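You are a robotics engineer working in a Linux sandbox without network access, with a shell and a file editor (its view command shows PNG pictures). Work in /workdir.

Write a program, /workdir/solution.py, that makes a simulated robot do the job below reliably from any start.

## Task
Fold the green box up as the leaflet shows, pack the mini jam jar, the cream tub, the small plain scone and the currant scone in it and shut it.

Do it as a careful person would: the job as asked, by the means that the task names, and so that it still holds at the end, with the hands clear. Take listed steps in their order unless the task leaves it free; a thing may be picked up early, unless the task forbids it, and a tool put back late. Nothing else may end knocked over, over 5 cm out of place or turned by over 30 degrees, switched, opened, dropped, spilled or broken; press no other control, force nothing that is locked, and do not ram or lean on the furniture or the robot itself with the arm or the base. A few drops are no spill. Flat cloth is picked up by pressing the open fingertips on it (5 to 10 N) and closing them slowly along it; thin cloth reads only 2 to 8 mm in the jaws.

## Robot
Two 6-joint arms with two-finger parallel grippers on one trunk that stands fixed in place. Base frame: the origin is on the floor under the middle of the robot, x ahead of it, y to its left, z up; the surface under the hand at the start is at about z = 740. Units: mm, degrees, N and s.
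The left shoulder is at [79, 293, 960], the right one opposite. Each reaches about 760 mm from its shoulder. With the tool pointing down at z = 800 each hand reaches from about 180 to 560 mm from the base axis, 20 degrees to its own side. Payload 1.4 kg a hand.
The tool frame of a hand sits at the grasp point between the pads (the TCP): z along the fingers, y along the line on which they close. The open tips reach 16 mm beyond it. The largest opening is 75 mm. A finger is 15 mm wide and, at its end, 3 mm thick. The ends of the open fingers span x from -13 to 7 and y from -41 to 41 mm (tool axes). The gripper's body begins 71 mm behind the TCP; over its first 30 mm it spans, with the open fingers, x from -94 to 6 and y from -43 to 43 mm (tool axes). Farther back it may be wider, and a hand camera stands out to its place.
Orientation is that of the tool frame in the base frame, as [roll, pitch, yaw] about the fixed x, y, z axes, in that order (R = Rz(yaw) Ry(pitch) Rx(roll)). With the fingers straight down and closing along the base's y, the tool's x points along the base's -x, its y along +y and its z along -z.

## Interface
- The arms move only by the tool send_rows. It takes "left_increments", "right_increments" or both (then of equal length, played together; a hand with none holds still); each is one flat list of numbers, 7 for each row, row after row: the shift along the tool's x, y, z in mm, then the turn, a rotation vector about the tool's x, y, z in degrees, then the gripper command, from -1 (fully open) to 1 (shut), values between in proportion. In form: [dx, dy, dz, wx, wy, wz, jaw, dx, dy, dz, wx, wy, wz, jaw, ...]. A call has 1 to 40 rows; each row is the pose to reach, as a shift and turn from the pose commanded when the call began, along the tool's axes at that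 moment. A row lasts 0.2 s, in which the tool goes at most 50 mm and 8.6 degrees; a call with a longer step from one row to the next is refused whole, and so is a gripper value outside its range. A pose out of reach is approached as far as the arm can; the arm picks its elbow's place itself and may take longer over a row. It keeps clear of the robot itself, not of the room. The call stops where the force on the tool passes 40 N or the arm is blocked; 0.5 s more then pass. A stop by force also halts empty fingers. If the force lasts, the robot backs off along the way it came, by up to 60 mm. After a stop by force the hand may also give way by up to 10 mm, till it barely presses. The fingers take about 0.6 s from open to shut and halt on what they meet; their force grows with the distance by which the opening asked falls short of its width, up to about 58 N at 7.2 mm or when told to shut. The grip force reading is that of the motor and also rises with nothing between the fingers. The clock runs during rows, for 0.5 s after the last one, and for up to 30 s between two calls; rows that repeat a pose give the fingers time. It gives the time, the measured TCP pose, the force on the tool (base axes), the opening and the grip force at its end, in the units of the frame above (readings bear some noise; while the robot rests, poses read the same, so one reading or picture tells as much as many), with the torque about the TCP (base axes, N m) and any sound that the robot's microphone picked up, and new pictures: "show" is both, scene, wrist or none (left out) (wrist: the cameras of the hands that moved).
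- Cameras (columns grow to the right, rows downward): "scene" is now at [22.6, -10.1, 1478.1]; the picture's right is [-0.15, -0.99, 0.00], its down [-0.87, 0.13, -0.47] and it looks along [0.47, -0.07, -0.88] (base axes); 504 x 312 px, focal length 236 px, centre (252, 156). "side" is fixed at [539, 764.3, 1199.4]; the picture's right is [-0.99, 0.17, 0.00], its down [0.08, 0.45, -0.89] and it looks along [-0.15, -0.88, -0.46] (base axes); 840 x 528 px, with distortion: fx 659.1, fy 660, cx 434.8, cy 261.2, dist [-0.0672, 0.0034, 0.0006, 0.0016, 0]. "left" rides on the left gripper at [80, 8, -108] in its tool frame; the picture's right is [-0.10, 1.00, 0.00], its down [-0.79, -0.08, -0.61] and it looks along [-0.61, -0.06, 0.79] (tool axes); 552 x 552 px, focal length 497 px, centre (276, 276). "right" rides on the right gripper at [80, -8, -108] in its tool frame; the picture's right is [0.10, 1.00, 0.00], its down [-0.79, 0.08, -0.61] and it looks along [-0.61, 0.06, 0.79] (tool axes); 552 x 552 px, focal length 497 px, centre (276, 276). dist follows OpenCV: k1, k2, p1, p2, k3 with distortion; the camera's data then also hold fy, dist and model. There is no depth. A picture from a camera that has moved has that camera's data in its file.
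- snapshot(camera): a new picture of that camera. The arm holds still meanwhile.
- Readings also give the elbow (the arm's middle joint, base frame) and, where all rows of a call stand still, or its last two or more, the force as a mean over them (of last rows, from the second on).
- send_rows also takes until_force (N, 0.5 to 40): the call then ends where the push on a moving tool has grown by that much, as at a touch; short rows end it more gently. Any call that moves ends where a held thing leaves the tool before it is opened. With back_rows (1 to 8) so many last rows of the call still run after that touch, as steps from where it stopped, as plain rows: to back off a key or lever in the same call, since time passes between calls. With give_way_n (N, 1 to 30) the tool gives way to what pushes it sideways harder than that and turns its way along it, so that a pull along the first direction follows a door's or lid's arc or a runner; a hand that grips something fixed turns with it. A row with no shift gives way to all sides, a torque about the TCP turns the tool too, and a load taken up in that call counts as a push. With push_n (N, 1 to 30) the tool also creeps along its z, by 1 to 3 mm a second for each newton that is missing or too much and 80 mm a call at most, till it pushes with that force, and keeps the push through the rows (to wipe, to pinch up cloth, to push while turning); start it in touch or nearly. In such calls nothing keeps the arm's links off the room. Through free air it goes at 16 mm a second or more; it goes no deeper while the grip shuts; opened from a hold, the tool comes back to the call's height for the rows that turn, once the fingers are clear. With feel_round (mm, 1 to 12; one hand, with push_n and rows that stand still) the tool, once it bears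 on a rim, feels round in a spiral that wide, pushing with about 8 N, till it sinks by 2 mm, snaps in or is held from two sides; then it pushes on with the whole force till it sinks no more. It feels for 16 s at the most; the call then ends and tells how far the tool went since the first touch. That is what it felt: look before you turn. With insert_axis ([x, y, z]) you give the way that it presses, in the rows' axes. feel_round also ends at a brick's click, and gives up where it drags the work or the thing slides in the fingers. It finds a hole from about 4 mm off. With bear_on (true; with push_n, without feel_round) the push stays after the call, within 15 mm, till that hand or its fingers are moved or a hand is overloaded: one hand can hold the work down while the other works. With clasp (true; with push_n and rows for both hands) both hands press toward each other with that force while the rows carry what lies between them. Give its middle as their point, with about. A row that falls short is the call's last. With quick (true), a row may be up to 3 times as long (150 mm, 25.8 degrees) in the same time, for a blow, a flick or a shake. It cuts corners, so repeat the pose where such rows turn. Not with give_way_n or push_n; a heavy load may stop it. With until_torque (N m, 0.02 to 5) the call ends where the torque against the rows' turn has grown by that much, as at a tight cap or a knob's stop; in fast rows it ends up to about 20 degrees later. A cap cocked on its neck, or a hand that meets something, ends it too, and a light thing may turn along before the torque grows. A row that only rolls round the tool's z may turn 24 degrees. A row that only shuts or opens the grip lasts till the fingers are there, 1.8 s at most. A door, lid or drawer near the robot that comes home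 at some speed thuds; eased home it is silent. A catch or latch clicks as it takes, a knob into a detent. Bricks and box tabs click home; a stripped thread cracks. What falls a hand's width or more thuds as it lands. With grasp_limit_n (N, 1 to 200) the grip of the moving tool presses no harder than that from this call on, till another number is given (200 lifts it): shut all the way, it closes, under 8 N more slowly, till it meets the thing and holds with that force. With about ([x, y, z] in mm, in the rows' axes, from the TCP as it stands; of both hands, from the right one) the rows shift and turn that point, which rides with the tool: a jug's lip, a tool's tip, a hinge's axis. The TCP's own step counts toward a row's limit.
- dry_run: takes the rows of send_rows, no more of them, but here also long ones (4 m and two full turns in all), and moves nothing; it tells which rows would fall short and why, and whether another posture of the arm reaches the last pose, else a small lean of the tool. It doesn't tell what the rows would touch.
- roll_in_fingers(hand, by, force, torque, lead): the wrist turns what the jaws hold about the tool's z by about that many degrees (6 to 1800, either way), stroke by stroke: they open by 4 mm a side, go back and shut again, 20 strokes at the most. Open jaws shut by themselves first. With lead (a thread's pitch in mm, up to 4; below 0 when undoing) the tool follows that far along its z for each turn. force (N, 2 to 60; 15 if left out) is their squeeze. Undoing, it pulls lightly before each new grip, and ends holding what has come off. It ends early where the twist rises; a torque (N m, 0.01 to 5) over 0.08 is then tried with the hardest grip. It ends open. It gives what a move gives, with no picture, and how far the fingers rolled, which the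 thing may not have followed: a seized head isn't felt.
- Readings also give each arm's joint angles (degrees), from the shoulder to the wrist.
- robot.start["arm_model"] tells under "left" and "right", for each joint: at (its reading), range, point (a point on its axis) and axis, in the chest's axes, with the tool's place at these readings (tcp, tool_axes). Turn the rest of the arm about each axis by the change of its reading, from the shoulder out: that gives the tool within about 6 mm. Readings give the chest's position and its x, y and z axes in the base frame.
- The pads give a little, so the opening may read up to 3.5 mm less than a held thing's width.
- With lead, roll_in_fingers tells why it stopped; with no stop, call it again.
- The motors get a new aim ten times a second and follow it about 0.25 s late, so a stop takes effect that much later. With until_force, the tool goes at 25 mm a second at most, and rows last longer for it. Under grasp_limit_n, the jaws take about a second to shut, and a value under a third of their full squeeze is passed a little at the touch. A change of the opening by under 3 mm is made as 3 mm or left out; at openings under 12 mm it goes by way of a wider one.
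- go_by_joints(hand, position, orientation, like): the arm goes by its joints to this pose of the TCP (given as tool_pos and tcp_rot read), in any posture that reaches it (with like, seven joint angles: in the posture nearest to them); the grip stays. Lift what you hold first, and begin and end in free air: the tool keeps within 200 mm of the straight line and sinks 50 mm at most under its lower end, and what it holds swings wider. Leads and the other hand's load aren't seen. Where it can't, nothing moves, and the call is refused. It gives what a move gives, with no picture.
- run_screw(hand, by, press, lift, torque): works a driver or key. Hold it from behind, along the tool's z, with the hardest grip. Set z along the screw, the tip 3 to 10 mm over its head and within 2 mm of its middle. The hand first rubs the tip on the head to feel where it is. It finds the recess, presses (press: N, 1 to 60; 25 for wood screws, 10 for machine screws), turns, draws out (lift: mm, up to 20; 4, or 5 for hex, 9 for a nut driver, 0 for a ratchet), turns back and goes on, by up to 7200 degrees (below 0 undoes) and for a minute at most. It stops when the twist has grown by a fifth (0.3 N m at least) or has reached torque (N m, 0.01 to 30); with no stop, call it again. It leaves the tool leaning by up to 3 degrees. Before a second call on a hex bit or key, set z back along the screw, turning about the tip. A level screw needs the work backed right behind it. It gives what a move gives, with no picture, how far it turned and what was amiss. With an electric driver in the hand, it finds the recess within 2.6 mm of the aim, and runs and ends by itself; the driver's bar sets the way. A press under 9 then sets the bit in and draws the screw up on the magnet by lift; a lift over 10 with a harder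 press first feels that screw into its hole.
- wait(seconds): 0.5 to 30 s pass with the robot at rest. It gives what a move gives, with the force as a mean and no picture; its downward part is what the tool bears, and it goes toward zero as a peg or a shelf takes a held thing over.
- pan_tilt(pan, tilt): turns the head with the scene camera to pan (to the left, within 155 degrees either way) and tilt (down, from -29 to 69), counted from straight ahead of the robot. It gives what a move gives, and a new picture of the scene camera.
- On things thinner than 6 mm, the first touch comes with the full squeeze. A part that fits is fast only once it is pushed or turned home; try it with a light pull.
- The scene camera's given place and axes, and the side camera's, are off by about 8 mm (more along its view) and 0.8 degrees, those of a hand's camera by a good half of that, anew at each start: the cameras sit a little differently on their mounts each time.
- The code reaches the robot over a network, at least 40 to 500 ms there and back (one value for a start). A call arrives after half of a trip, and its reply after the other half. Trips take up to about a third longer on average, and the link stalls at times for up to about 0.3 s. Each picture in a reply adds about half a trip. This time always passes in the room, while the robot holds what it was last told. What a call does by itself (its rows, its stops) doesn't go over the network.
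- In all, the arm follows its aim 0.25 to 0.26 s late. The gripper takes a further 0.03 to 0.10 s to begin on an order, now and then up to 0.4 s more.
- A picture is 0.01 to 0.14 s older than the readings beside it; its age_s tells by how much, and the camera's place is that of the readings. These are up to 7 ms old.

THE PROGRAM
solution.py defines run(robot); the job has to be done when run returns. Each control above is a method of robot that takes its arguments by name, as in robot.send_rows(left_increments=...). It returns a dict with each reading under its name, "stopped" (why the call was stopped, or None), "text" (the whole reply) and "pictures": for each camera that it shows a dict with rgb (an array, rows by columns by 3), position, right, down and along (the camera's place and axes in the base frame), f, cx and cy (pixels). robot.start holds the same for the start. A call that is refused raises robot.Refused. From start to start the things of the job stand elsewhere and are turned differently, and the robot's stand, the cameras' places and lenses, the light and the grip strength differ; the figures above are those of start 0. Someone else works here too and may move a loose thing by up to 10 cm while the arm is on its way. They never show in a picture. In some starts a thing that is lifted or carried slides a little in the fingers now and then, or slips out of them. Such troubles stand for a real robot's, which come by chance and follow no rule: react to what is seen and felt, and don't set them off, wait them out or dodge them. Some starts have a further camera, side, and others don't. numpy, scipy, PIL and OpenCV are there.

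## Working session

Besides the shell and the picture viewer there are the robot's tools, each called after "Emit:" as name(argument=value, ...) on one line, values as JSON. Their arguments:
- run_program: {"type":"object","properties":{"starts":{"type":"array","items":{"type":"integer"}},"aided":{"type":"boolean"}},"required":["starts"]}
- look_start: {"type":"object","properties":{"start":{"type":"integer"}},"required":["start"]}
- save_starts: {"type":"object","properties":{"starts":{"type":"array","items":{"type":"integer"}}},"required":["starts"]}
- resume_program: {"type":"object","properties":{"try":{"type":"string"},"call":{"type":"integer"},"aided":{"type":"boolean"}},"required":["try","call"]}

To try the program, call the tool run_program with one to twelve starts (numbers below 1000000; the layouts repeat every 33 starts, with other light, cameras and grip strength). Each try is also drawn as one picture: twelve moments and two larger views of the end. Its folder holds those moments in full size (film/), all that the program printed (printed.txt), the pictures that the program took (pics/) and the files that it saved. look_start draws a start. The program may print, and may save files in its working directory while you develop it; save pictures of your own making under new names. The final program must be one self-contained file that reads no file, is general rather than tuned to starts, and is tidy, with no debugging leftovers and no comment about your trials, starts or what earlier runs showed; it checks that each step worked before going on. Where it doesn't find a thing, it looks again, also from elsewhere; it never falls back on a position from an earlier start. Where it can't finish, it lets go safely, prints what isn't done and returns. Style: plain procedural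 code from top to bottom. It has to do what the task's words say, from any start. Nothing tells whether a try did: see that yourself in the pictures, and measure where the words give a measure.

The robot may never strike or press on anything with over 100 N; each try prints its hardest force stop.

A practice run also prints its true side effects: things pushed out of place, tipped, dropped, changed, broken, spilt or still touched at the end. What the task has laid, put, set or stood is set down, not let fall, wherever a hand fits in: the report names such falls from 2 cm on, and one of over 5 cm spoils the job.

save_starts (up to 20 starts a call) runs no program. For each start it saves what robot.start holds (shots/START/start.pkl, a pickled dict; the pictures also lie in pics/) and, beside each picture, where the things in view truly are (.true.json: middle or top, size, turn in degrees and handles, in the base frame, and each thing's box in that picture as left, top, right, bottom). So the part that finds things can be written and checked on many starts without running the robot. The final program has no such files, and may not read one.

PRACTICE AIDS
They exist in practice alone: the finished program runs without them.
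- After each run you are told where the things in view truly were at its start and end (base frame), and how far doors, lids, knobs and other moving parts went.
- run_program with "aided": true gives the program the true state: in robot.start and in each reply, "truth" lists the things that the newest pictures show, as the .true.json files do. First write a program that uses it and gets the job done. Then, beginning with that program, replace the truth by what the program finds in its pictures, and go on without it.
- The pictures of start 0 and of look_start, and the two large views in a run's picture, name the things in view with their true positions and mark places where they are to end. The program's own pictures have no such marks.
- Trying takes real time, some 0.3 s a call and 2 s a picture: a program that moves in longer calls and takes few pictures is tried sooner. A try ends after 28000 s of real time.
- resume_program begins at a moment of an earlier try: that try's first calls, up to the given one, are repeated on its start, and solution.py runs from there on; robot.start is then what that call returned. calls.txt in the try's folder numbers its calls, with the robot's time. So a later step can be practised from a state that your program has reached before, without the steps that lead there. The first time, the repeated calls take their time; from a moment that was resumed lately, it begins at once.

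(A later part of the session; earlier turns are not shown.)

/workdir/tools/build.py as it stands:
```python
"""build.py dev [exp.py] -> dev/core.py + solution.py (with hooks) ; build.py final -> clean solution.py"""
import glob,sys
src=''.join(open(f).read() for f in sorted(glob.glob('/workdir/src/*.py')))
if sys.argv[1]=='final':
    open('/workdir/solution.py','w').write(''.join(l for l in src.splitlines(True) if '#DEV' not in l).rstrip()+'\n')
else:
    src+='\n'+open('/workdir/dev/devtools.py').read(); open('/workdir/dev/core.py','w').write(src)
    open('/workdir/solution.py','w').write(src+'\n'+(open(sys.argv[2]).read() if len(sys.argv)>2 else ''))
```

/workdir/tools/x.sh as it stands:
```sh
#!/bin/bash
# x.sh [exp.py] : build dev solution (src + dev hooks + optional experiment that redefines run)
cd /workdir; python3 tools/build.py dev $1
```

```bash
cd /workdir && cat src/g_fold.py
```

```text
# ---------------------------------------------------------------- poses and looks for the folding

def folded(angles):
    """The estimate with some creases set otherwise."""
    x = S.x.copy()
    x[[CREASE[name] for name in angles]] = list(angles.values())
    return x


def on_panel(angles, name, point, off=0):
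    """Where a point of the flat blank lies, so far off its panel's middle plane, and the panel's axes."""
    rotations, shifts = panel_frames(folded(angles))
    k = NAMES.index(name)
    return rotations[k] @ (*point, off) + shifts[k], rotations[k]


def touch(angles, name, point, off, yaw, lean, force=0, gap=0, finger=0):
    """A fingertip at a point of a panel, pushing it the way it folds."""
    place, axes = on_panel(angles, name, point, off)
    return pose(*place, yaw + S.x[BOX][2], turned(lean, S.x[BOX][2]), gap, finger, axes[:, 2] * force)


def astride(angles, name, point, heading, flip, gap=0):
    """The jaws on either face of a panel, the hand lying in its plane toward a heading."""
    place, axes = on_panel(angles, name, point)
    along, across = -np.array([cos(heading), sin(heading), 0]), flip * np.array([-sin(heading), cos(heading), 0])
    return pose_of(place, axes @ np.c_[across, np.cross(along, across), along], gap)


def box_shift(x, y, z):
    return np.r_[turned((x, y), S.x[BOX][2]), z]


def agreement(shots, x):
    """About how many more square mm of green than of other colours the box would cover in pictures."""
    rotations, shifts = panel_frames(x)
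    total = 0
    for shot in shots:
        mask = np.zeros(shot.green.shape, np.uint8)
        for k, name in enumerate(NAMES):
            corners = np.array(PANELS[name][3]) @ rotations[k][:, :2].T + shifts[k]
            cv2.fillPoly(mask, [np.int32(np.clip(project(shot, corners) - 0.5, -4000, 4000) * 8)], 1, shift=3)
        covered = (mask > shot.hidden)
        scale = np.linalg.norm(shot.eye - (*x[BOX][:2], 0)) / shot.f
        total += (2 * np.count_nonzero(shot.green[covered] > 0.13) - covered.sum()) * scale ** 2
    return total


def scan(shots, index, values, cost):
    """The one value for some entries of the estimate that fits the pictures best. Leaving the present
    value has a cost for each unit."""
    x, scores = S.x.copy(), []
    for value in values:
        x[index] = value
        scores.append(agreement(shots, x) - min(cost * abs(value - S.x[index[0]]), 1200))
    return values[np.argmax(scores)]


def align(shots, scans, reach):
    """Bring the estimate near enough to the pictures for the fit by edges. Each scan names creases and
    the range that they may be in; reach is how far the box may have slid."""
    expected = S.x.copy()
    for share in (1, 0.5, 0.25):
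        for *names, low, high in scans:
            index = [CREASE[name] for name in names]
            S.x[index] = expected[index]
            S.x[index] = scan(shots, index, np.arange(low, high + 1, 3), 80)
            expect(index, None, 3, afresh=True)
        for k, span in zip(range(BOX.start, BOX.stop), (reach, reach, reach / 3)):
            S.x[k] = scan(shots, [k], S.x[k] + np.linspace(-span, span, 11) * share, 0)
    log("aligned", S.x[BOX] - expected[BOX], [(s[0], round(expected[CREASE[s[0]]]), round(crease(s[0]))) for s in scans])  #DEV
    expect(BOX, None, [4, 4, 1.2])


def study(shots, scans=()):
    """Correct the estimate by pictures, searching wider if the box is not where it was left."""
    before = S.x.copy(), S.cov.copy()
    note_study(shots, scans)  #DEV
    for reach in (15, 60, 120):
        S.x, S.cov = before[0].copy(), before[1].copy()
        align(shots, scans, reach)
        fitted = False
        for shot in shots:
            aim_camera(shot)
            fitted = bool(fit_box(shot, 0.55)) or fitted
        if fitted:
            compare()  #DEV
            return
    raise Failed("the box is not to be made out")


def glance(*scans):
    study([take("scene")], scans)


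def standby_pose(hand):
    """Beside the box, with a view of its walls or, once it is packed, of its lid."""
    s = SIDE[hand]
    if len(S.packed) == len(THINGS):
        return on_box(pose(s * 225, -25, 190, s * 80, (s * 42, -6), 75))
    return on_box(pose(s * 205, -35, 150, s * 75, (s * 6, 0), 75))


def stand_by(hand):
    if np.linalg.norm((here(hand) - standby_pose(hand))[:7]) > 25:
        travel(hand, standby_pose(hand), 150)
    if S.arm[hand].unsure:
        jump(hand, standby_pose(hand))


def inspect(hand, *scans):
    """Look at the box with the head and, from beside it, with a hand."""
    stand_by(hand)
    shots = [take("scene")]
    keep_truth()  #DEV
    shots.append(take(hand))
    keep_truth(True)  #DEV
    study(shots, scans)


def let_go(hand, gap, shift=(0, 0, 70)):
    """Ease off, open the jaws, and leave by a shift in the box frame."""
    p = changed(here(hand), gap=gap)
    move(hand, changed(here(hand)), p, p, p, changed(p, box_shift(*shift)), step=20)


def grips_card(hand):
    return 0.9 < S.reply[hand + "_finger_gap"] < 8


# ---------------------------------------------------------------- front and back wall

def press_floor(brace=0, meanwhile=None):
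    """Hold the floor down with the left hand, bracing it toward the robot by some newtons. The right
    hand may take up the load as the floor sinks: meanwhile gives its pose for each share of it."""
    p, shares = on_box(pose(-28, 20, 3, -4, (-20, 8))), (0.15, 0.3, 0.45, 0.6, 0.8, 1)
    if np.linalg.norm(tip("left") - p[:3]) > 14:
        travel("left", changed(p, z=10 + 44 * sin(crease("floor"))), 120)
        move("left", p, step=5)
        paths = {"left": [changed(p, push=share * box_shift(0, -brace, -22)) for share in shares]}
        if meanwhile:
            paths["right"] = [meanwhile(min(share / 0.45, 1)) for share in shares]
        move_both(paths, step=14)
        state("left", "floor")  #DEV
    expect_crease("floor", 0, 0)


def draw_up_ear(hand, tilt):
    """Nothing gets under the flat blank, so an ear is drawn up by the friction at its edge."""
    s, name = SIDE[hand], hand + " back ear"

    def at_edge(angle, inward=0, up=0):
        p = touch({name: angle}, name, (s * 157.4, 89), -0.5, 0, (s * (tilt - 0.6 * angle), -pitch))
        return changed(p, 0.08 * pitch * Z, push=on_panel({name: angle}, name, (0, 0))[1] @ (-s * inward, 0, up))

    for pitch in range(0, 25, 4):
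        if reaches(hand, at_edge(35), margin=8):
            break
    log("pitch", pitch)  #DEV
    travel(hand, changed(at_edge(0), box_shift(s * 6, 0, 12)), 100)
    move(hand, changed(at_edge(0), box_shift(s * 4, 0, 0), push=-4 * Z), at_edge(0, 6.5, -6), step=5)
    state(hand, "edge")  #DEV
    move(hand, *[at_edge(a, 6.5, min(a / 18, 0.8)) for a in range(0, 43, 7)], step=10, spin=5)
    peek("lifted", hand)  #DEV
    move(hand, *[changed(here(hand), box_shift(s * x, 0, z)) for x, z in ((0, 0), (15, 20), (40, 30))], step=15)
    expect_crease(name, 10, 7)


def fold_back_ear(hand):
    """Get under a back ear and press it flat, so that it stays upright."""
    s, name = SIDE[hand], hand + " back ear"

    def at(angle, force=0):
        out, off, tilt = (np.interp(angle, (0, 50, 120), v) for v in ((47, 42, 42), (-8, -3, -3), (50, 40, 18)))
        p = touch({name: angle}, name, (s * (EAR_X + out), 100), off, s * angle / 8.5, (s * tilt, -10), force)
        return changed(p, z=max(p[2], 3), push=p[8:11])

    travel(hand, changed(at(0), box_shift(s * 30, 0, 30)), 110)
    move(hand, changed(at(0), box_shift(s * 25, 0, 5)), changed(at(0), box_shift(s * 15, 0, 0)), at(0), step=14)
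    move(hand, *[at(a, a / 70) for a in range(15, 170, 15)], at(172, 3), at(172, 3), step=14)
    peek("flat", hand)  #DEV
    move(hand, at(150, 1), at(120), at(90), changed(at(85), box_shift(s * 10, 0, 60)), step=20)
    expect_crease(name, 90, 3)
    expect(CREASE["back"], None, 0.2 * crease("back"))
    inspect(hand, (name, -12, 110))
    return crease(name) > 60


def ear_grip(ear, angle, lean, gap=0, force=0):
    """The jaws on the left or right back ear, with the back wall at an angle."""
    y, z = turned((40, 33), angle) + (WALL_Y, CARD / 2)
    return on_box(pose(SIDE[ear] * EAR_X, y, z, 0, (0, lean), gap, push=-force * Z))


def longest_stroke(hand, ear):
    """By how much a hand can turn the back wall in one grip: from its reach to its camera's lowest."""
    leans = [lean for lean in range(-30, 3) if reaches(hand, ear_grip(ear, crease("back"), lean), margin=10)]
    return max(leans, default=-30) + 57


def swing_back_wall(hand, ear, end):
    """Take the back wall by an ear and turn it up. Returns the hand's pose for each angle."""
    start, lean = crease("back"), min(longest_stroke(hand, ear) - 57, max(end - crease("back") - 51, -12))

    def at(angle, gap=0, force=0):
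        return ear_grip(ear, angle, lean - (angle - start), gap, force)

    for _ in range(3):
        travel(hand, changed(ear_grip(ear, start, lean - 12, 36), box_shift(0, -15, 70)), 150)
        move(hand, at(start, 36), step=20)
        set_jaws(hand, 0)
        state(hand, "ear")  #DEV
        if grips_card(hand):
            move(hand, *[at(a, 0, 4.5) for a in np.linspace(start, end, 5)[1:]], step=10, spin=5)
            peek("swung", "scene")  #DEV
            return at
        let_go(hand, 36, (0, -15, 70))
        inspect(hand)
    raise Failed("the back wall's ear could not be gripped")


def bend_back_wall(hand, ear, end):
    """Bend the back wall so that it keeps a part of the angle."""
    end = min(end, crease("back") + longest_stroke(hand, ear))
    at, stays = swing_back_wall(hand, ear, end), 0.6 * (end - 14)
    move(hand, at(stays + 8, 0, 2), step=10, spin=5)
    let_go(hand, 36, (0, -20, 70))
    expect_crease("back", stays - 2, 3)


def fold_first_ear():
    press_floor()
    inspect("right")
    for tilt in (14, 12, 16, 13, 15, 11, 17, 14):
        press_floor()
        draw_up_ear("right", tilt)
        inspect("right")
        if crease("right back ear") > 7 and fold_back_ear("right"):
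            break
    else:
        raise Failed("no ear of the flat box could be lifted")
    let_go("left", 0)
    aside, short = (S.sites["front wall"] - S.x[BOX])[:2]
    if abs(aside) > 20 or short > 12:
        bring_blank(S.sites["front wall"])


def start_back_wall():
    """Bend the back wall by its first ear. The blank then rocks back and lifts its front."""
    hand = "right" if longest_stroke("right", "right") > 38 else "left"
    log("strokes", [longest_stroke(h, "right") for h in HANDS])  #DEV
    rest(OTHER[hand])
    for end in (51, 56, 60):
        bend_back_wall(hand, "right", end)
        expect_crease("floor", crease("back"), 3)
        inspect(hand, ("back", "floor", 0, 40))
        if crease("floor") > 12:
            return
    raise Failed("the back wall does not stay bent")


def rock_back():
    """Tip the blank back on its lid, which lifts its front off the table."""
    p = on_box(pose(40, 150, 5, 0, (15, -25)))
    travel("right", changed(p, z=60), 130)
    move("right", p, changed(p, z=60), step=12)
    expect_crease("floor", crease("back"), 3)
    inspect("right", ("floor", 0, 30))


def fold_front_wall():
    """Get a finger under the front wall and press it over so far that it stays upright."""
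    def at(angle, force=0):
        gap, x, y = (np.interp(angle, (25, 90, 150), v) for v in ((72, 42, 32), (22, 26, 26), (-38, -31, -29)))
        off = -2 - 19 * sin(max(90 + y - angle, 0))
        return touch({"floor": 0, "front": angle}, "front", (34, -WALL_Y - 47), off, 88, (x, y), force, gap, -1)

    for _ in range(4):
        start = max(crease("front") - 8, 22)
        if start > 22:
            press_floor(3.5)
        elif crease("floor") < 12:
            rock_back()
        travel("right", changed(at(start), box_shift(0, -34, 42)), 130)
        move("right", at(start), step=14)
        if start == 22:
            press_floor(3.5, lambda share: at(22 + 6 * share, 1.6 * share))
        expect_crease("front", start + 3, 6)
        glance()
        peek("pressed", "scene"); state("right")  #DEV
        force = sweep("right", at, start + 6, 165, 1.9, most=11)
        peek("over", "scene")  #DEV
        farthest = tip("right")
        move("right", *[at(a, force * (a - 90) / 80) for a in (150, 130, 110, 90)], at(75),
             changed(at(75), box_shift(0, -25, 45)), step=20)
        let_go("left", 0, (0, 0, 120))
        stand_by("left")
        expect_crease("front", 86, 3)
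        expect_crease("floor", crease("back"), 3)
        for hand in HANDS:
            expect_crease(hand + " front ear", -36, 6)
        inspect("right", ("floor", 0, 30), ("front", 0, 100), ("left front ear", "right front ear", -45, 6))
        _, y, z = to_box(farthest)
        stays = min(0.6 * (np.degrees(np.arctan2(z - CARD, -WALL_Y - y)) - 13), crease("front"))
        log("stays", stays)  #DEV
        if stays > 77:
            return
        expect_crease("front", stays, 4)
    raise Failed("the front wall does not stay up")


def front_grip(hand, angles, gap=0, force=0):
    s = SIDE[hand]
    return changed(astride(angles, "front", (s * 58, -100), s * 18 - 90, s, gap), push=-force * Z)


def carry_box(hand, site):
    """Take the box, which a hand holds by its front wall, to a site and hold it down there."""
    upright = {"floor": 0, "front": 88}
    lifted = changed(front_grip(hand, upright), 6 * Z)
    expect(BOX, site)
    move(hand, lifted, changed(front_grip(hand, upright), 6 * Z), front_grip(hand, upright),
         front_grip(hand, upright, 0, 7), step=10)
    expect_crease("floor", 0, 0.5)
    expect_crease("front", 88, 1.5)
    inspect(OTHER[hand])


def hold_front(hand, site):
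    """Take the box by its front wall and hold it down at a site."""
    for _ in range(3):
        p = front_grip(hand, {}, 40)
        p[3:6] = front_grip(hand, {"front": min(crease("front"), 100 - crease("floor"))})[3:6]
        travel(hand, changed(p, -60 * tool_pose(p)[1][:, 2]), 160)
        move(hand, p, step=20)
        set_jaws(hand, 0)
        state(hand, "front")  #DEV
        if grips_card(hand):
            carry_box(hand, site)
            return
        let_go(hand, 40)
        inspect(hand, ("floor", 0, 30), ("front", 50, 100))
    raise Failed("the front wall could not be gripped")


# ---------------------------------------------------------------- ears and side walls

def fold_front_ear(hand):
    s, name = SIDE[hand], hand + " front ear"

    def at(angle, force=0):
        return touch({name: angle}, name, (s * (EAR_X + 42), -103), -5, s * (angle / 4.9 - 20), (s * 12, -8), force)

    for _ in range(3):
        start = min(crease(name), 60)
        travel(hand, at(start - 25), 120)
        move(hand, *[at(a, np.clip((a - start) / 70, 0, 2.5)) for a in np.arange(start - 20, 170, 15)],
             at(172, 2.5), at(172, 2.5), step=14)
        peek("flat", hand)  #DEV
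        move(hand, at(150, 1), at(120), at(90), changed(at(85), z=110), step=20)
        expect_crease(name, 94, 3)
        inspect(hand, (name, -42, 110))
        if crease(name) > 70:
            return
    raise Failed(f"the {name} does not stay in")


def flap_pose(hand, outer, curl, roll, gap=0, force=0, out=36, y=-5, pitch=32, off=None):
    """One fingertip on the back of a side's inner wall. The side is up by outer and bent over by curl."""
    s, top = SIDE[hand], min(max(curl / 2, curl - 13), 90)
    off = -4 - 26 * np.tan(np.radians(max(0, 100 - roll - outer - curl))) if off is None else off
    place, axes = on_panel({hand + " outer": outer, hand + " top": top, hand + " inner": curl - top, "floor": 0},
                           hand + " inner", (s * (INNER_X + out), y), off)
    gap = np.clip((105 - s * to_box(place)[0]) / cos(roll), 0, 70) if gap is None else gap
    tool = turn(Z * S.x[BOX][2]) @ turn(Y * s * roll) @ turn(X * pitch) @ FINGERS_DOWN
    return pose_of(place, tool, gap, -s, axes[:, 2] * force)


def raise_side(hand):
    """Bend a side up so that it stays off the table. The other hand lifts the box to let a finger under."""
    s, holder = SIDE[hand], OTHER[hand]

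    def at(outer, curl=0, force=0, off=None):
        return flap_pose(hand, outer, curl, 50, 0, force, 42, 0, 28, off)

    for _ in range(3):
        low, under = changed(here(holder)), changed(at(0, off=0), 6.5 * Z)
        move(holder, low, changed(low, 45 * Z), step=15)
        travel(hand, changed(under, box_shift(s * 36, 0, 5)), 115)
        move(hand, under, step=14)
        move(holder, low, changed(low, push=-12 * Z), step=12)
        move(hand, *[at(a, a / 4, a / 75) for a in (25, 37, 50, 62, 75, 88)], step=15)
        peek("up", "scene")  #DEV
        move(hand, at(65, 10, 0.3), at(38), changed(at(33), box_shift(s * 25, 0, 0)),
             changed(at(33), box_shift(s * 25, 0, 90)), step=20)
        expect_crease(hand + " outer", 40, 3)
        inspect(hand, (hand + " outer", 0, 60))
        if crease(hand + " outer") > 25:
            return
    raise Failed(f"the {hand} side does not stay up")


def roll_side(hand):
    """Stand a side up and roll its inner wall over the ears, till the open jaws are astride both."""
    start = flap_pose(hand, crease(hand + " outer") - 6, 0, 50, 45)
    travel(hand, changed(start, box_shift(SIDE[hand] * 25, 0, 0)), 150)
    move(hand, flap_pose(hand, crease(hand + " outer") - 2, 0, 50, 45), step=20)
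    for stage in ((65, 4, 50, 45, 0.6), (90, 25, 48, 52, 2), (90, 60, 42, 52, 3), (90, 90, 30, None, 3.5),
                  (90, 105, 24, None, 4), (90, 125, 17, None, 4), (90, 150, 6, None, 3)):
        move(hand, flap_pose(hand, *stage), step=12, spin=4)
        peek(stage[:2], "scene+" + hand)  #DEV


def seat_pose(hand, z, gap, force=0, inward=0):
    """The jaws astride a side wall, with the palm over its top."""
    return on_box(pose_of((SIDE[hand] * (99.5 - inward), 10, z), turn(X * 41) @ FINGERS_DOWN, gap, 0, -force * Z, 82))


def seat_side(hand):
    """Pinch the inner wall home and press on the top till its tabs click into the floor."""
    move(hand, seat_pose(hand, 32, 38, inward=14), seat_pose(hand, 17, 36, inward=12), step=12)
    for _ in range(3):
        move(hand, *[seat_pose(hand, 17, 0)] * 6, grasp_limit_n=200)
        move(hand, *[seat_pose(hand, 17, 0)] * 2, grasp_limit_n=6)
        state(hand, "pinched")  #DEV
        heard = ""
        for force in (12, 17, 21, 24):
            move(hand, seat_pose(hand, 14, 0, force), step=8)
            state(hand, force)  #DEV
            heard += S.reply.get("heard") or ""
            if "click" in heard:
                break
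        move(hand, seat_pose(hand, 14, 0, 8), step=10, grasp_limit_n=200)
        peek("seated", "scene+" + hand)  #DEV
        if "click" in heard:
            for part, angle in (("outer", 90), ("top", 90), ("inner", 90), ("front ear", 90), ("back ear", 90)):
                expect_crease(f"{hand} {part}", angle, 1)
            return
        move(hand, seat_pose(hand, 20, 0), *[seat_pose(hand, 20, 22, inward=5)] * 3, step=10)
    raise Failed(f"the {hand} side wall does not lock")


def fold_left():
    """Fold the left ears in and bend the back wall and the left side up, while the right hand holds the box."""
    hold_front("right", S.sites["left ears"])
    fold_front_ear("left")
    if not any(fold_back_ear("left") for _ in range(3)):
        raise Failed("the left back ear does not stay in")
    for _ in range(4):
        bend_back_wall("left", "left", 96)
        inspect("left", ("back", 10, 70))
        if crease("back") > max(33, 87 - longest_stroke("right", "right")):
            break
    if np.linalg.norm(S.sites["sides"] - S.sites["left ears"]) > 5:
        carry_box("right", S.sites["sides"])
    raise_side("left")
    let_go("right", 40, (20, 0, 90))
    inspect("right", ("floor", 0, 45))


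def fold_right():
    hold_front("left", S.sites["sides"])
    fold_front_ear("right")
    raise_side("right")


def lock_sides():
    at = swing_back_wall("right", "right", 89)
    move("right", at(89, 0, 15), step=10)
    expect_crease("back", 87, 2)
    let_go("left", 40, (-20, 0, 90))
    inspect("left")
    save("up")  #DEV
    roll_side("left")
    seat_side("left")
    let_go("right", 36, (0, -10, 70))
    inspect("right")
    save("one")  #DEV
    roll_side("right")
    seat_side("right")
    for hand in HANDS:
        move(hand, seat_pose(hand, 18, 0))
        let_go(hand, 30, (0, -20, 100))
        stand_by(hand)
    inspect("right")


def fold_box():
    for step in (fold_first_ear, start_back_wall, fold_front_wall, fold_left, fold_right, lock_sides):
        step()
        save(step.__name__)  #DEV
```

```bash
cd /workdir && cat src/e_find.py src/h_shut.py
```

```text
# ---------------------------------------------------------------- seeing the table

# Radius and height of each kind of thing, the height of its coloured top, and the grip for it.
KINDS = {"jar": (21.5, 42, 38, 20), "tub": (26, 35, 33, 10), "scone": (24.5, 36, 30, 4)}
THINGS = {"jar": "jar", "tub": "tub", "first scone": "scone", "second scone": "scone"}
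CELL = 4.0
TABLE = np.stack(np.meshgrid(np.arange(-700, 700, CELL), np.arange(100, 900, CELL)), -1)


def disc(radius, cell):
    steps = np.arange(-int(radius / cell) - 1, int(radius / cell) + 2) * cell
    return np.clip((radius - np.hypot(*np.meshgrid(steps, steps))) / cell + 0.5, 0, 1).astype(np.float32)


def summed(image, kernel):
    return cv2.filter2D(np.float32(image), -1, kernel, borderType=cv2.BORDER_CONSTANT)


def plan_view(shot, places, z):
    """A picture laid out at a height: its red and its yellow beyond the wood's, and what shows."""
    pixels = project(shot, np.dstack([places, np.full(places.shape[:2], z)]))
    blur = 2 / (places[0, 1, 0] - places[0, 0, 0])
    red, green, blue = (cv2.GaussianBlur(sample(shot.smooth[..., k], pixels, 100), (0, 0), blur)
                        for k in range(3))
    red, yellow, seen = np.log(red / green), np.log(green / blue), sample(shot.hidden, pixels, 1) == 0
    wood = seen & (red > 0.08) & (red < 0.42) & (yellow > 0.28)
    tint = (np.median(red[wood]), np.median(yellow[wood])) if wood.mean() > 0.1 else (0.25, 0.5)
    view = SimpleNamespace(red=red - tint[0], yellow=yellow - tint[1], seen=seen)
    view.wood = seen & (abs(view.red + 0.04) < 0.11) & (abs(view.yellow) < 0.15)
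    view.card = seen & (sample(shot.green, pixels) > 0.13) & (view.yellow > -0.5)
    return view


def thing_scores(shot, kind, places):
    """How well the top of a thing of this kind fits at each place, and how cluttered it is there."""
    radius, _, top, _ = KINDS[kind]
    cell = places[0, 1, 0] - places[0, 0, 0]
    view = plan_view(shot, places, top)
    if kind == "tub":
        match = np.clip((-view.red - view.yellow - 0.85) / 0.15, 0, 1)
    elif kind == "jar":
        match = np.clip((view.red - view.yellow - 0.2) / 0.15, 0, 1) * (view.red > -0.06)
    else:
        plain = view.wood & (view.red > -0.06)
        around = summed(view.red * plain, disc(80, cell)) / (summed(plain, disc(80, cell)) + 1)
        match = np.clip((view.red - around - 0.01) / 0.06, 0, 1) * (view.yellow > -0.13) * (view.red < 0.3)
        radius -= 3
    match = match * view.seen
    clutter = view.seen & ~view.wood & (summed(view.card, disc(7, cell)) < 0.5)

    def share(image, inner, outer, least):
        parts = [summed(a, disc(outer, cell)) - (summed(a, disc(inner, cell)) if inner else 0)
                 for a in (image, view.seen)]
        return parts[0] / np.maximum(parts[1], least * np.pi * (outer ** 2 - inner ** 2) / cell ** 2)

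    return (share(match, 0, radius, 0.7) - share(match, radius + 3, radius + 16, 0.5),
            share(clutter, radius + 22, radius + 50, 0.5))


def spot_things(shot, kind, places, count, least):
    """The best places for so many things of a kind."""
    (fit, clutter), found = thing_scores(shot, kind, places), []
    scores = fit - (0.8 if shot.camera == "scene" else 0.3) * clutter
    while len(found) < count and scores.max() > least:
        away = np.linalg.norm(places - places[np.unravel_index(scores.argmax(), scores.shape)], axis=2)
        weights = np.maximum(fit - 0.85 * fit[away < 15].max(), 0) * (away < 15)
        found.append(np.tensordot(weights, places) / weights.sum())
        scores[away < 42] = 0
    return found


def find_blank(shot):
    """The place and turn at which the flat blank covers the picture's green best, and how well."""
    view = plan_view(shot, TABLE, CARD)
    green = np.where(view.card, 1.0, -1.0 * view.seen)
    steps = np.arange(-81, 82) * CELL
    square, best = np.stack(np.meshgrid(steps, steps), -1), (0, None)
    for yaw in range(-180, 180, 3):
        shape = np.float32(panel_at(turned(square, -yaw)) >= 0)
        scores = summed(green, shape) / shape.sum()
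        if scores.max() > best[0]:
            best = (scores.max(), (*TABLE[np.unravel_index(scores.argmax(), scores.shape)], yaw))
    return best


def on_blank(places, box, margin):
    """Which cells of the table's map lie within a margin of the flat blank."""
    inside = panel_at(turned(places - box[:2], -box[2])) >= 0
    return ndimage.distance_transform_edt(~inside) * CELL < margin


def map_room(shot):
    """Map how far each place is from the table's edges and from whatever else stands on it."""
    view = plan_view(shot, TABLE, 0)
    free = view.wood | on_blank(TABLE, S.x[BOX], 16)
    for place in S.things.values():
        shadow = shot.eye[:2] + (place - shot.eye[:2]) * shot.eye[2] / (shot.eye[2] - 20)
        free |= np.linalg.norm(TABLE - shadow, axis=2) < 52
    taken = ndimage.binary_opening(~free, np.ones((2, 2)))
    taken = ndimage.binary_closing(np.pad(taken, 9, "edge"), disc(28, CELL) > 0.5)[9:-9, 9:-9]
    S.floor_room = ndimage.distance_transform_edt(~taken) * CELL
    front = int(np.percentile(np.argmax(~taken[:, 100:250], axis=0), 70))
    S.table_front = TABLE[front, 0, 1]
    S.table_end = TABLE[0, -1, 0] - CELL * np.median(np.argmax(~taken[front + 8:front + 70, ::-1], axis=1))
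    taken[:front + 8] = False
    hidden = ndimage.binary_dilation(~view.seen, iterations=8)
    taken = taken[tuple(ndimage.distance_transform_edt(hidden, return_indices=True)[1])]
    S.air_room = (ndimage.distance_transform_edt(~taken) - ndimage.distance_transform_edt(taken)) * CELL


def room(distances, places):
    cells = (np.asarray(places)[..., :2] - TABLE[0, 0]) / CELL
    return ndimage.map_coordinates(distances, [cells[..., 1:], cells[..., :1]], order=1, mode="nearest")[..., 0]


# ---------------------------------------------------------------- packing

# The places in the box, back row first, and the leans with which a hand gets down to each row.
BACK_LEANS, FRONT_LEANS = (44, 47), (19, 24, 28)
SLOTS_IN_BOX = (((-42, 24), BACK_LEANS), ((18, 24), BACK_LEANS), ((44, -22), FRONT_LEANS), ((-16, -22), FRONT_LEANS))


def pack_next(slot, leans):
    """Put the handiest of the things that are still out at a place in the box. Returns its name."""
    waiting = [name for name in THINGS if name not in S.packed]
    find_things(waiting)
    costs = {name: [best_grasp(name, S.things[name], HANDS, row)[0] for row in (leans, FRONT_LEANS)] for name in waiting}
    name = min(waiting, key=lambda n: 2 * costs[n][0] - min(costs[n][1], 15))
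    held = pick(name, HANDS, leans) if costs[name][0] < 20 else None
    if held is None:
        park(name, np.linalg.norm(TABLE - S.x[BOX][:2], axis=2) < 250)
        return None
    hand, lean = held
    side = np.sign(to_box(tip(hand))[0])
    beside, over, p = (grasp_pose(place, 0, lean, z=z) for place, z in (
        ((side * 235, -25), 98), ((slot[0], min(slot[1], -5)), 98), (slot, TIPS_UP + CARD + 1)))
    over[4] = p[4] = -8 * np.round(slot[0] / 45)
    beside, over, p = on_box(beside), on_box(over), on_box(p)
    carry(hand, name, beside)
    bring(hand, beside, over)
    if set_down(hand, name, changed(p, z=58), p):
        move(hand, changed(over, gap=here(hand)[6]), changed(beside, z=140), step=25)
    return name


def filled(slot):
    """Whether the head camera sees something other than green card at a place in the box."""
    rest()
    shot = take("scene")
    study([shot])
    points = [on_box(pose(slot[0] + x, slot[1] + y, 33))[:3] for x in range(-12, 13, 4) for y in range(-8, 13, 4)]
    log("filled", np.mean(sample(shot.green, project(shot, np.array(points))) < 0.11))  #DEV
    return np.mean(sample(shot.green, project(shot, np.array(points))) < 0.11) > 0.5


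def pack():
    rest()
    glance()
    for slot, leans in SLOTS_IN_BOX:
        for _ in range(6):
            name = pack_next(slot, leans)
            if filled(slot) and name:
                break
        else:
            raise Failed("the things could not be put in the box")
        S.things[name] = on_box(pose(*slot, 0))[:2]
        S.packed.append(name)
        save(f"packed{len(S.packed)}")  #DEV


# ---------------------------------------------------------------- wings, tuck flap and lid

def tuck_grip(hand, lid, tuck, gap=0, force=0):
    """The jaws on the tuck flap, pushing toward the lid's crease."""
    s, angles = SIDE[hand], {"lid": lid, "tuck": tuck}
    p = astride(angles, "tuck", (s * 55, TUCK_Y + 32), 90 - s * 60, -s, gap)
    way = on_panel(angles, "lid", (s * 55, LID_Y))[0] - p[:3]
    return changed(p, push=way / np.linalg.norm(way) * force)


def hold_tuck(hand):
    for _ in range(3):
        p = tuck_grip(hand, crease("lid"), crease("tuck"), 50)
        away = -tool_pose(p)[1][:, 2]
        travel(hand, changed(p, 75 * away), 150)
        move(hand, p, step=25)
        set_jaws(hand, 0)
        state(hand, "tuck")  #DEV
        if grips_card(hand):
            move(hand, tuck_grip(hand, -1, 0, 0, 5), step=10)
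            expect_crease("lid", -1, 1.5)
            expect_crease("tuck", 0, 2)
            return
        leave_tuck(hand)
        glance(("lid", -20, 30))
    raise Failed("the lid could not be gripped")


def leave_tuck(hand, gap=40):
    p = changed(here(hand), gap=gap)
    move(hand, changed(here(hand)), p, p, changed(p, -75 * tool_pose(p)[1][:, 2]), step=20)


def fold_wing(hand):
    """Get behind a wing and press it flat on the lid, so that it stays turned in."""
    s, name = SIDE[hand], hand + " wing"

    def at(angle, force=0):
        heading, tilt = (np.interp(angle, (0, 90, 172), v) for v in ((7, -20, -68), (54, 54, 48)))
        return touch({name: angle}, name, (s * (WING_X + 43), LID_Y + 62), -5, s * 85,
                     (s * tilt * cos(heading), tilt * sin(heading)), force)

    for _ in range(3):
        start = min(crease(name), 60) - 14
        travel(hand, changed(at(start), box_shift(s * 55, -30, 10)), 140)
        move(hand, changed(at(start), box_shift(s * 35, 0, 0)), at(start), step=25)
        move(hand, *[at(a, np.interp(a - start, (0, 35, 70, 190), (0, 1, 1.8, 2.6))) for a in np.arange(start + 20, 165, 20)],
             at(172, 2.6), at(172, 2.6), step=14)
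        peek("flat", "scene+" + hand)  #DEV
        move(hand, at(150, 1), at(120), at(85), changed(at(85), box_shift(s * 50, -30, 20)), step=20)
        expect_crease(name, 97, 2)
        inspect(hand, (name, 0, 110))
        if crease(name) > 88:
            return
    raise Failed(f"the {name} does not stay in")


def fold_wings():
    """One hand holds the lid up by its tuck flap while the other folds a wing. Last, bend the flap."""
    hold_tuck("right")
    fold_wing("left")
    hold_tuck("left")
    leave_tuck("right")
    fold_wing("right")
    move("left", *[tuck_grip("left", lid, tuck, 0, 5) for lid, tuck in ((-3, 15), (-5, 45), (-6, 70), (-6, 86))], step=12)
    peek("bent", "scene+right")  #DEV
    move("left", tuck_grip("left", -4, 64, 0, 2), tuck_grip("left", -2, 46), step=12)
    leave_tuck("left", 30)
    expect_crease("lid", -2, 4)
    expect_crease("tuck", 40, 4)
    inspect("left", ("lid", -15, 20), ("tuck", 0, 70))


def press_side(hand):
    """Hold the box down by the top of a side wall."""
    s = SIDE[hand]
    p = on_box(pose(s * 99.5, -22, 68, 0, (s * 27, -5)))
    travel(hand, changed(p, z=80), 130)
    move(hand, p, changed(p, push=-8 * Z), changed(p, push=-18 * Z), step=8)


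def crush_tuck(hand):
    """Push the tuck flap's edge toward the lid's crease, which bends the flap and not the lid."""
    def at(lid, tuck, force=0, short=0):
        angles = {"lid": lid, "tuck": tuck}
        edge = on_panel(angles, "tuck", (0, 307.8), -1.5)[0]
        way = on_panel(angles, "lid", (0, LID_Y))[0] - edge
        way /= np.linalg.norm(way)
        p = on_box(pose(0, 0, 0, 0, (SIDE[hand] * 22, -max(lid + tuck - 128, 0)), bear=15))
        return changed(p, edge - p[:3] - tool_pose(p)[1] @ (-21.4, 0, -15.4) - way * short, push=way * force)

    lid, tuck = crease("lid"), crease("tuck")
    travel(hand, changed(at(lid + 5, tuck, short=15), box_shift(90, -60, -10)), 150)
    move(hand, changed(at(lid + 5, tuck, short=15), box_shift(0, -30, 0)), at(lid + 3, tuck, short=8), at(lid + 3, tuck), step=25)
    for stage in ((17, tuck + 6, 1.5), (24, max(tuck + 12, 70), 2.2), (24, 95, 2.5), (24, 117, 3.5), (24, 117, 5)):
        move(hand, at(*stage), step=10)
        peek(stage, "scene+" + hand)  #DEV
    move(hand, at(22, 100, 1), at(17, 62), at(17, 55, short=15), changed(at(17, 55, short=15), box_shift(30, -45, 0)), step=15)
    expect_crease("lid", 0, 5)
    expect_crease("tuck", 57, 3)
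    inspect(hand, ("lid", -15, 30), ("tuck", 30, 80))


def cage_pose(hand, lid, tuck, effort=0, slack=0):
    """One fingertip on the tuck flap, with the push that holds both creases; the other over the lid."""
    s, angles = SIDE[hand], {"lid": lid, "tuck": tuck}
    lean = s * np.interp(lid, (0, 50), (32, 12)), -np.interp(lid, (0, 66), (8, 30))
    p = touch(angles, "tuck", (s * 35, TUCK_Y + 34), -1.5, s * 90, lean, 0, 0, -s)
    place, axes = on_panel(angles, "lid", (0, 200), -1.5)
    gap = (place - p[:3]) @ axes[:, 2] / (-s * tool_pose(p)[1][:, 1] @ axes[:, 2]) + slack
    levers = [np.cross(axes[:, 0], p[:3] - on_panel(angles, name, (0, y))[0])
              for name, y in (("lid", LID_Y), ("tuck", TUCK_Y))]
    moments = 56 + 0.8 * lid - 45 * sin(lid), 1.9 * min(20 + tuck - crease("tuck"), 28 + 0.4 * tuck)
    return changed(p, gap=np.clip(gap, 0, 75), push=effort * np.linalg.pinv(levers) @ moments)


def lid_pose(hand, angle, lean, force=0, gap=75):
    """The fingertip that is farther from the robot on the lid."""
    s = SIDE[hand]
    return touch({"lid": angle}, "lid", (s * 35, LID_Y + 82), -1.5, s * 90, (s * 12, -lean), force, gap, s)


def enter_tuck(hand):
    """Steer the tuck flap in behind the front wall, and take the lid over with the other finger.
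    Returns whether the hand got so far."""
    s, lid, tuck = SIDE[hand], crease("lid"), crease("tuck")
    p = changed(cage_pose(hand, lid, tuck), gap=55)
    travel(hand, changed(p, box_shift(s * 60, -110, 0), z=238), 238)
    move(hand, changed(p, z=238), p, step=15)
    tucks = np.interp(range(15), (-1, 1, 4, 9, 12, 14), (tuck, 80, 100, 111, 111, 106))
    if not steer(hand, [cage_pose(hand, angle, tucks[k], 1, max(12 - 3 * k, 0))
                        for k, angle in enumerate(np.linspace(max(lid, 0), 72, 16)[1:])]):
        p = changed(here(hand), tip(hand) - here(hand)[:3], gap=75)
        move(hand, p, p, changed(p, box_shift(s * 30, -20, 0), z=238), step=10)
        return False
    save("entered")  #DEV
    p = here(hand)
    p[:3], p[7] = p[:3] + tool_pose(p)[1][:, 1] * p[7] * p[6], -p[7]
    S.arm[hand].goal = p
    move(hand, lid_pose(hand, 73, 10, 2, p[6] + 4), step=5)
    state(hand, "over"); peek("", "scene+" + hand)  #DEV
    expect_crease("lid", 77, 3)
    return True


def press_lid(hand):
    for angle, force in ((crease("lid"), 2), (85, 3), (90, 4), (90, 9)):
        move(hand, lid_pose(hand, angle, 8, force), step=5)
        state(hand, angle); peek("", "scene+" + hand)  #DEV
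    let_go(hand, 75, (SIDE[hand] * 40, -20, 100))


def lift_lid(hand):
    """Raise the lid again with a finger under the tuck flap's edge."""
    def at(lid, below=0, force=0):
        edge, axes = on_panel({"lid": lid}, "tuck", (SIDE[hand] * 30, 307.8))
        p = on_box(pose(0, 0, 0, SIDE[hand] * 90, (SIDE[hand] * 12, -42)))
        way = on_panel({"lid": lid}, "lid", (0, 0))[1][:, 2]
        return changed(p, edge - p[:3] + 20 * tool_pose(p)[1][:, 2] - (7 + below) * Z, push=-way * force)

    lid = crease("lid")
    travel(hand, changed(at(lid, 12), box_shift(40, -32, 0)), 170)
    move(hand, at(lid, 12), step=15)
    move(hand, *[at(a, 0, 1) for a in np.linspace(lid, -14, 7)], step=12)
    peek("lifted", "scene+" + hand)  #DEV
    move(hand, at(5), at(15, 10), changed(at(15, 10), box_shift(40, -50, 0)), step=15)
    expect_crease("lid", 2, 5)
    inspect(hand, ("lid", -15, 60), ("tuck", 30, 90))


def close_lid():
    """The left hand holds the box while the right one shuts it."""
    for _ in range(5):
        press_side("left")
        if crease("lid") > 64:
            travel("right", lid_pose("right", crease("lid") - 12, 8), 170)
            press_lid("right")
        else:
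            if crease("lid") > 15:
                lift_lid("right")
            if crease("tuck") < 52:
                crush_tuck("right")
            save("tuck")  #DEV
            if enter_tuck("right"):
                press_lid("right")
        if lid_is_shut():
            return
    raise Failed("the lid does not stay shut")


def lid_is_shut():
    let_go("left", 0, (-20, 0, 90))
    rest("left")
    expect_crease("lid", 90, 2)
    expect_crease("tuck", 66, 2)
    inspect("right", ("lid", 9, 92), ("tuck", 36, 110))
    return crease("lid") > 86


def shut():
    fold_wings()
    save("wings")  #DEV
    close_lid()
    rest()


# ---------------------------------------------------------------- the job

def withdraw(hand):
    """Put back what a hand carries, let go and get clear."""
    if S.held and S.held[0] == hand:
        _, name, p = S.held
        carry(hand, name, p)
        set_down(hand, name, p)
    p = changed(here(hand), gap=max(here(hand)[6], 35))
    move(hand, changed(here(hand)), p, p, p, eased(hand, changed(p, z=max(p[2], 170))), step=20, grasp_limit_n=200)
    rest(hand)


def run(robot):
    set_up(robot)
    steps = {"laid out": get_ready, "folded": fold_box, "packed": pack, "shut": shut}
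    try:
        for name, step in list(steps.items()):
            step()
            del steps[name]
            save(name.replace(" ", "_"))  #DEV
    except (Failed, robot.Refused) as trouble:
        print(f"Not done: the box is not {', '.join(steps)}. Reason: {trouble}.")
        note_failure()  #DEV
        for hand in HANDS:
            try:
                withdraw(hand)
            except (Failed, robot.Refused):
                print(f"The {hand} hand could not get clear.")
```

```bash
cd /workdir && tools/x.sh; python3 dev/sim.py all 4 21 17 0 12 29 | cut -c1-170
```

```text
4 site [(0, 388), (-40, 388), (-45, 395), (-50, 395), [34, 50]] drags 2 parks 4 rows 2999 calls 327 
21 site [(65, 388), (65, 388), (-5, 380), (-5, 400), [27, 55]] drags 5 parks 3 rows 3150 calls 330 
    leaflet fold_back_ear/travel 8 [172, 481, 33, -1, 50, -11]
    leaflet fold_first_ear/fold_back_ear -2 [157, 481, 3, -1, 50, -11]
    arms fold_left/fold_front_ear 9 [6, 336, 43, -15, -12, -8]
    rack raise_side/travel 5 ('rack fir', [-189, 388, 13, 13, -46, -32])
    bend fold_wings/leave_tuck -3 ('right', [185, 466, 256, 88, 60, 2])
0 site [(20, 388), (20, 388), (20, 400), (20, 400), [27, 57]] drags 1 parks 4 rows 2968 calls 320 
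    leaflet fold_first_ear/fold_back_ear 9 [177, 503, 3, 3, 50, -8]
17 site [(0, 388), (-70, 388), (-75, 400), (-75, 400), [38, 45]] drags 4 parks 4 rows 3137 calls 337 
12 site [(15, 388), (-15, 388), (-15, 400), (-15, 400), [29, 54]] drags 1 parks 4 rows 2964 calls 322 
    rack raise_side/travel 5 ('rack fir', [-239, 388, 13, 13, -46, -32])
29 site [(100, 368), (-175, 388), (-180, 320), (-210, 395), [58, 27]] drags 7 parks 7 rows 3974 calls 395 
    rack set_down/bring 4 ('rack rack', [-566, 244, 11, 101, 14, 3])
    rack set_down/set_jaws 4 ('rack rack', [-566, 244, 11, 101, 14, 3])
    rack park/set_down 4 ('rack rack', [-566, 244, 26, 101, 14, 3])
    bend carry/bring -4 ('left', [-620, 631, 160, 49, 32, -28])
    bend set_down/bring -3 ('left', [-620, 631, 149, 49, 32, -28])
    blank-leaflet bring_blank/drag -32 [-201, 452, 39]
    leaflet drag/drag 9 [-89, 395, 3, 0, 25, 0]
    leaflet fold_first_ear/fold_back_ear 0 [-34, 422, 3, 0, 50, -10]
    bend fold_left/hold_front -4 ('right', [-135, 362, 124, 90, 18, 10])
    bend hold_front/set_jaws -3 ('right', [-149, 354, 81, 90, 18, 10])
    box-leaflet hold_front/carry_box -75 [100, 368, 0]
    box-leaflet fold_left/carry_box -75 [100, 368, 0]
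    box-leaflet stand_by/travel -75 [100, 368, 0]
    box-leaflet fold_left/raise_side -75 [100, 368, 0]
    box-leaflet raise_side/travel -75 [100, 368, 0]
    box-leaflet fold_left/let_go -75 [100, 368, 0]
    box-leaflet hold_front/travel -75 [100, 368, 0]
    box-leaflet fold_right/hold_front -75 [100, 368, 0]
    box-leaflet hold_front/set_jaws -75 [100, 368, 0]
    box-leaflet fold_front_ear/travel -75 [100, 368, 0]
    box-leaflet fold_right/fold_front_ear -75 [100, 368, 0]
    box-leaflet fold_right/raise_side -75 [100, 368, 0]
    wall raise_side/travel -29 ('wall', [354, 368, 84, -13, 46, -32])
    wall fold_right/raise_side -15 ('wall', [342, 368, 11, -13, 46, -32])
    wall stand_by/travel -2 ('wall', [331, 368, 150, -13, 46, -32])
    box-leaflet swing_back_wall/travel -75 [100, 368, 0]
    box-leaflet lock_sides/swing_back_wall -75 [100, 368, 0]
    box-leaflet swing_back_wall/set_jaws -75 [100, 368, 0]
    platform fold_box/lock_sides -9 [200, 397, 42, 0, 0, -51]
    box-leaflet fold_box/lock_sides -75 [100, 368, 0]
    wall roll_side/travel -11 ('wall', [325, 363, 120, -15, 44, -36])
    wall lock_sides/roll_side 5 ('wall', [312, 363, 56, -15, 44, -36])
    wall pick/travel -11 ('wall', [447, 490, 150, -90, -2, -5])
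    rack pick/travel 1 ('rack cane', [-572, 246, 58, 76, 46, -12])
    rack park/pick -6 ('rack rack', [-572, 246, 12, 76, 46, -12])
    rack carry/bring -8 ('rack cane', [-524, 279, 66, 58, 37, -22])
    rack pick/set_jaws 0 ('rack rack', [-624, 635, 12, 50, 36, -30])
    bend fold_wings/hold_tuck -4 ('right', [205, 442, 248, 88, 60, 2])
    bend fold_wings/leave_tuck -7 ('right', [219, 446, 256, 88, 60, 2])
    bend fold_wings/fold_wing -2 ('right', [277, 437, 133, 85, 54, 7])
```

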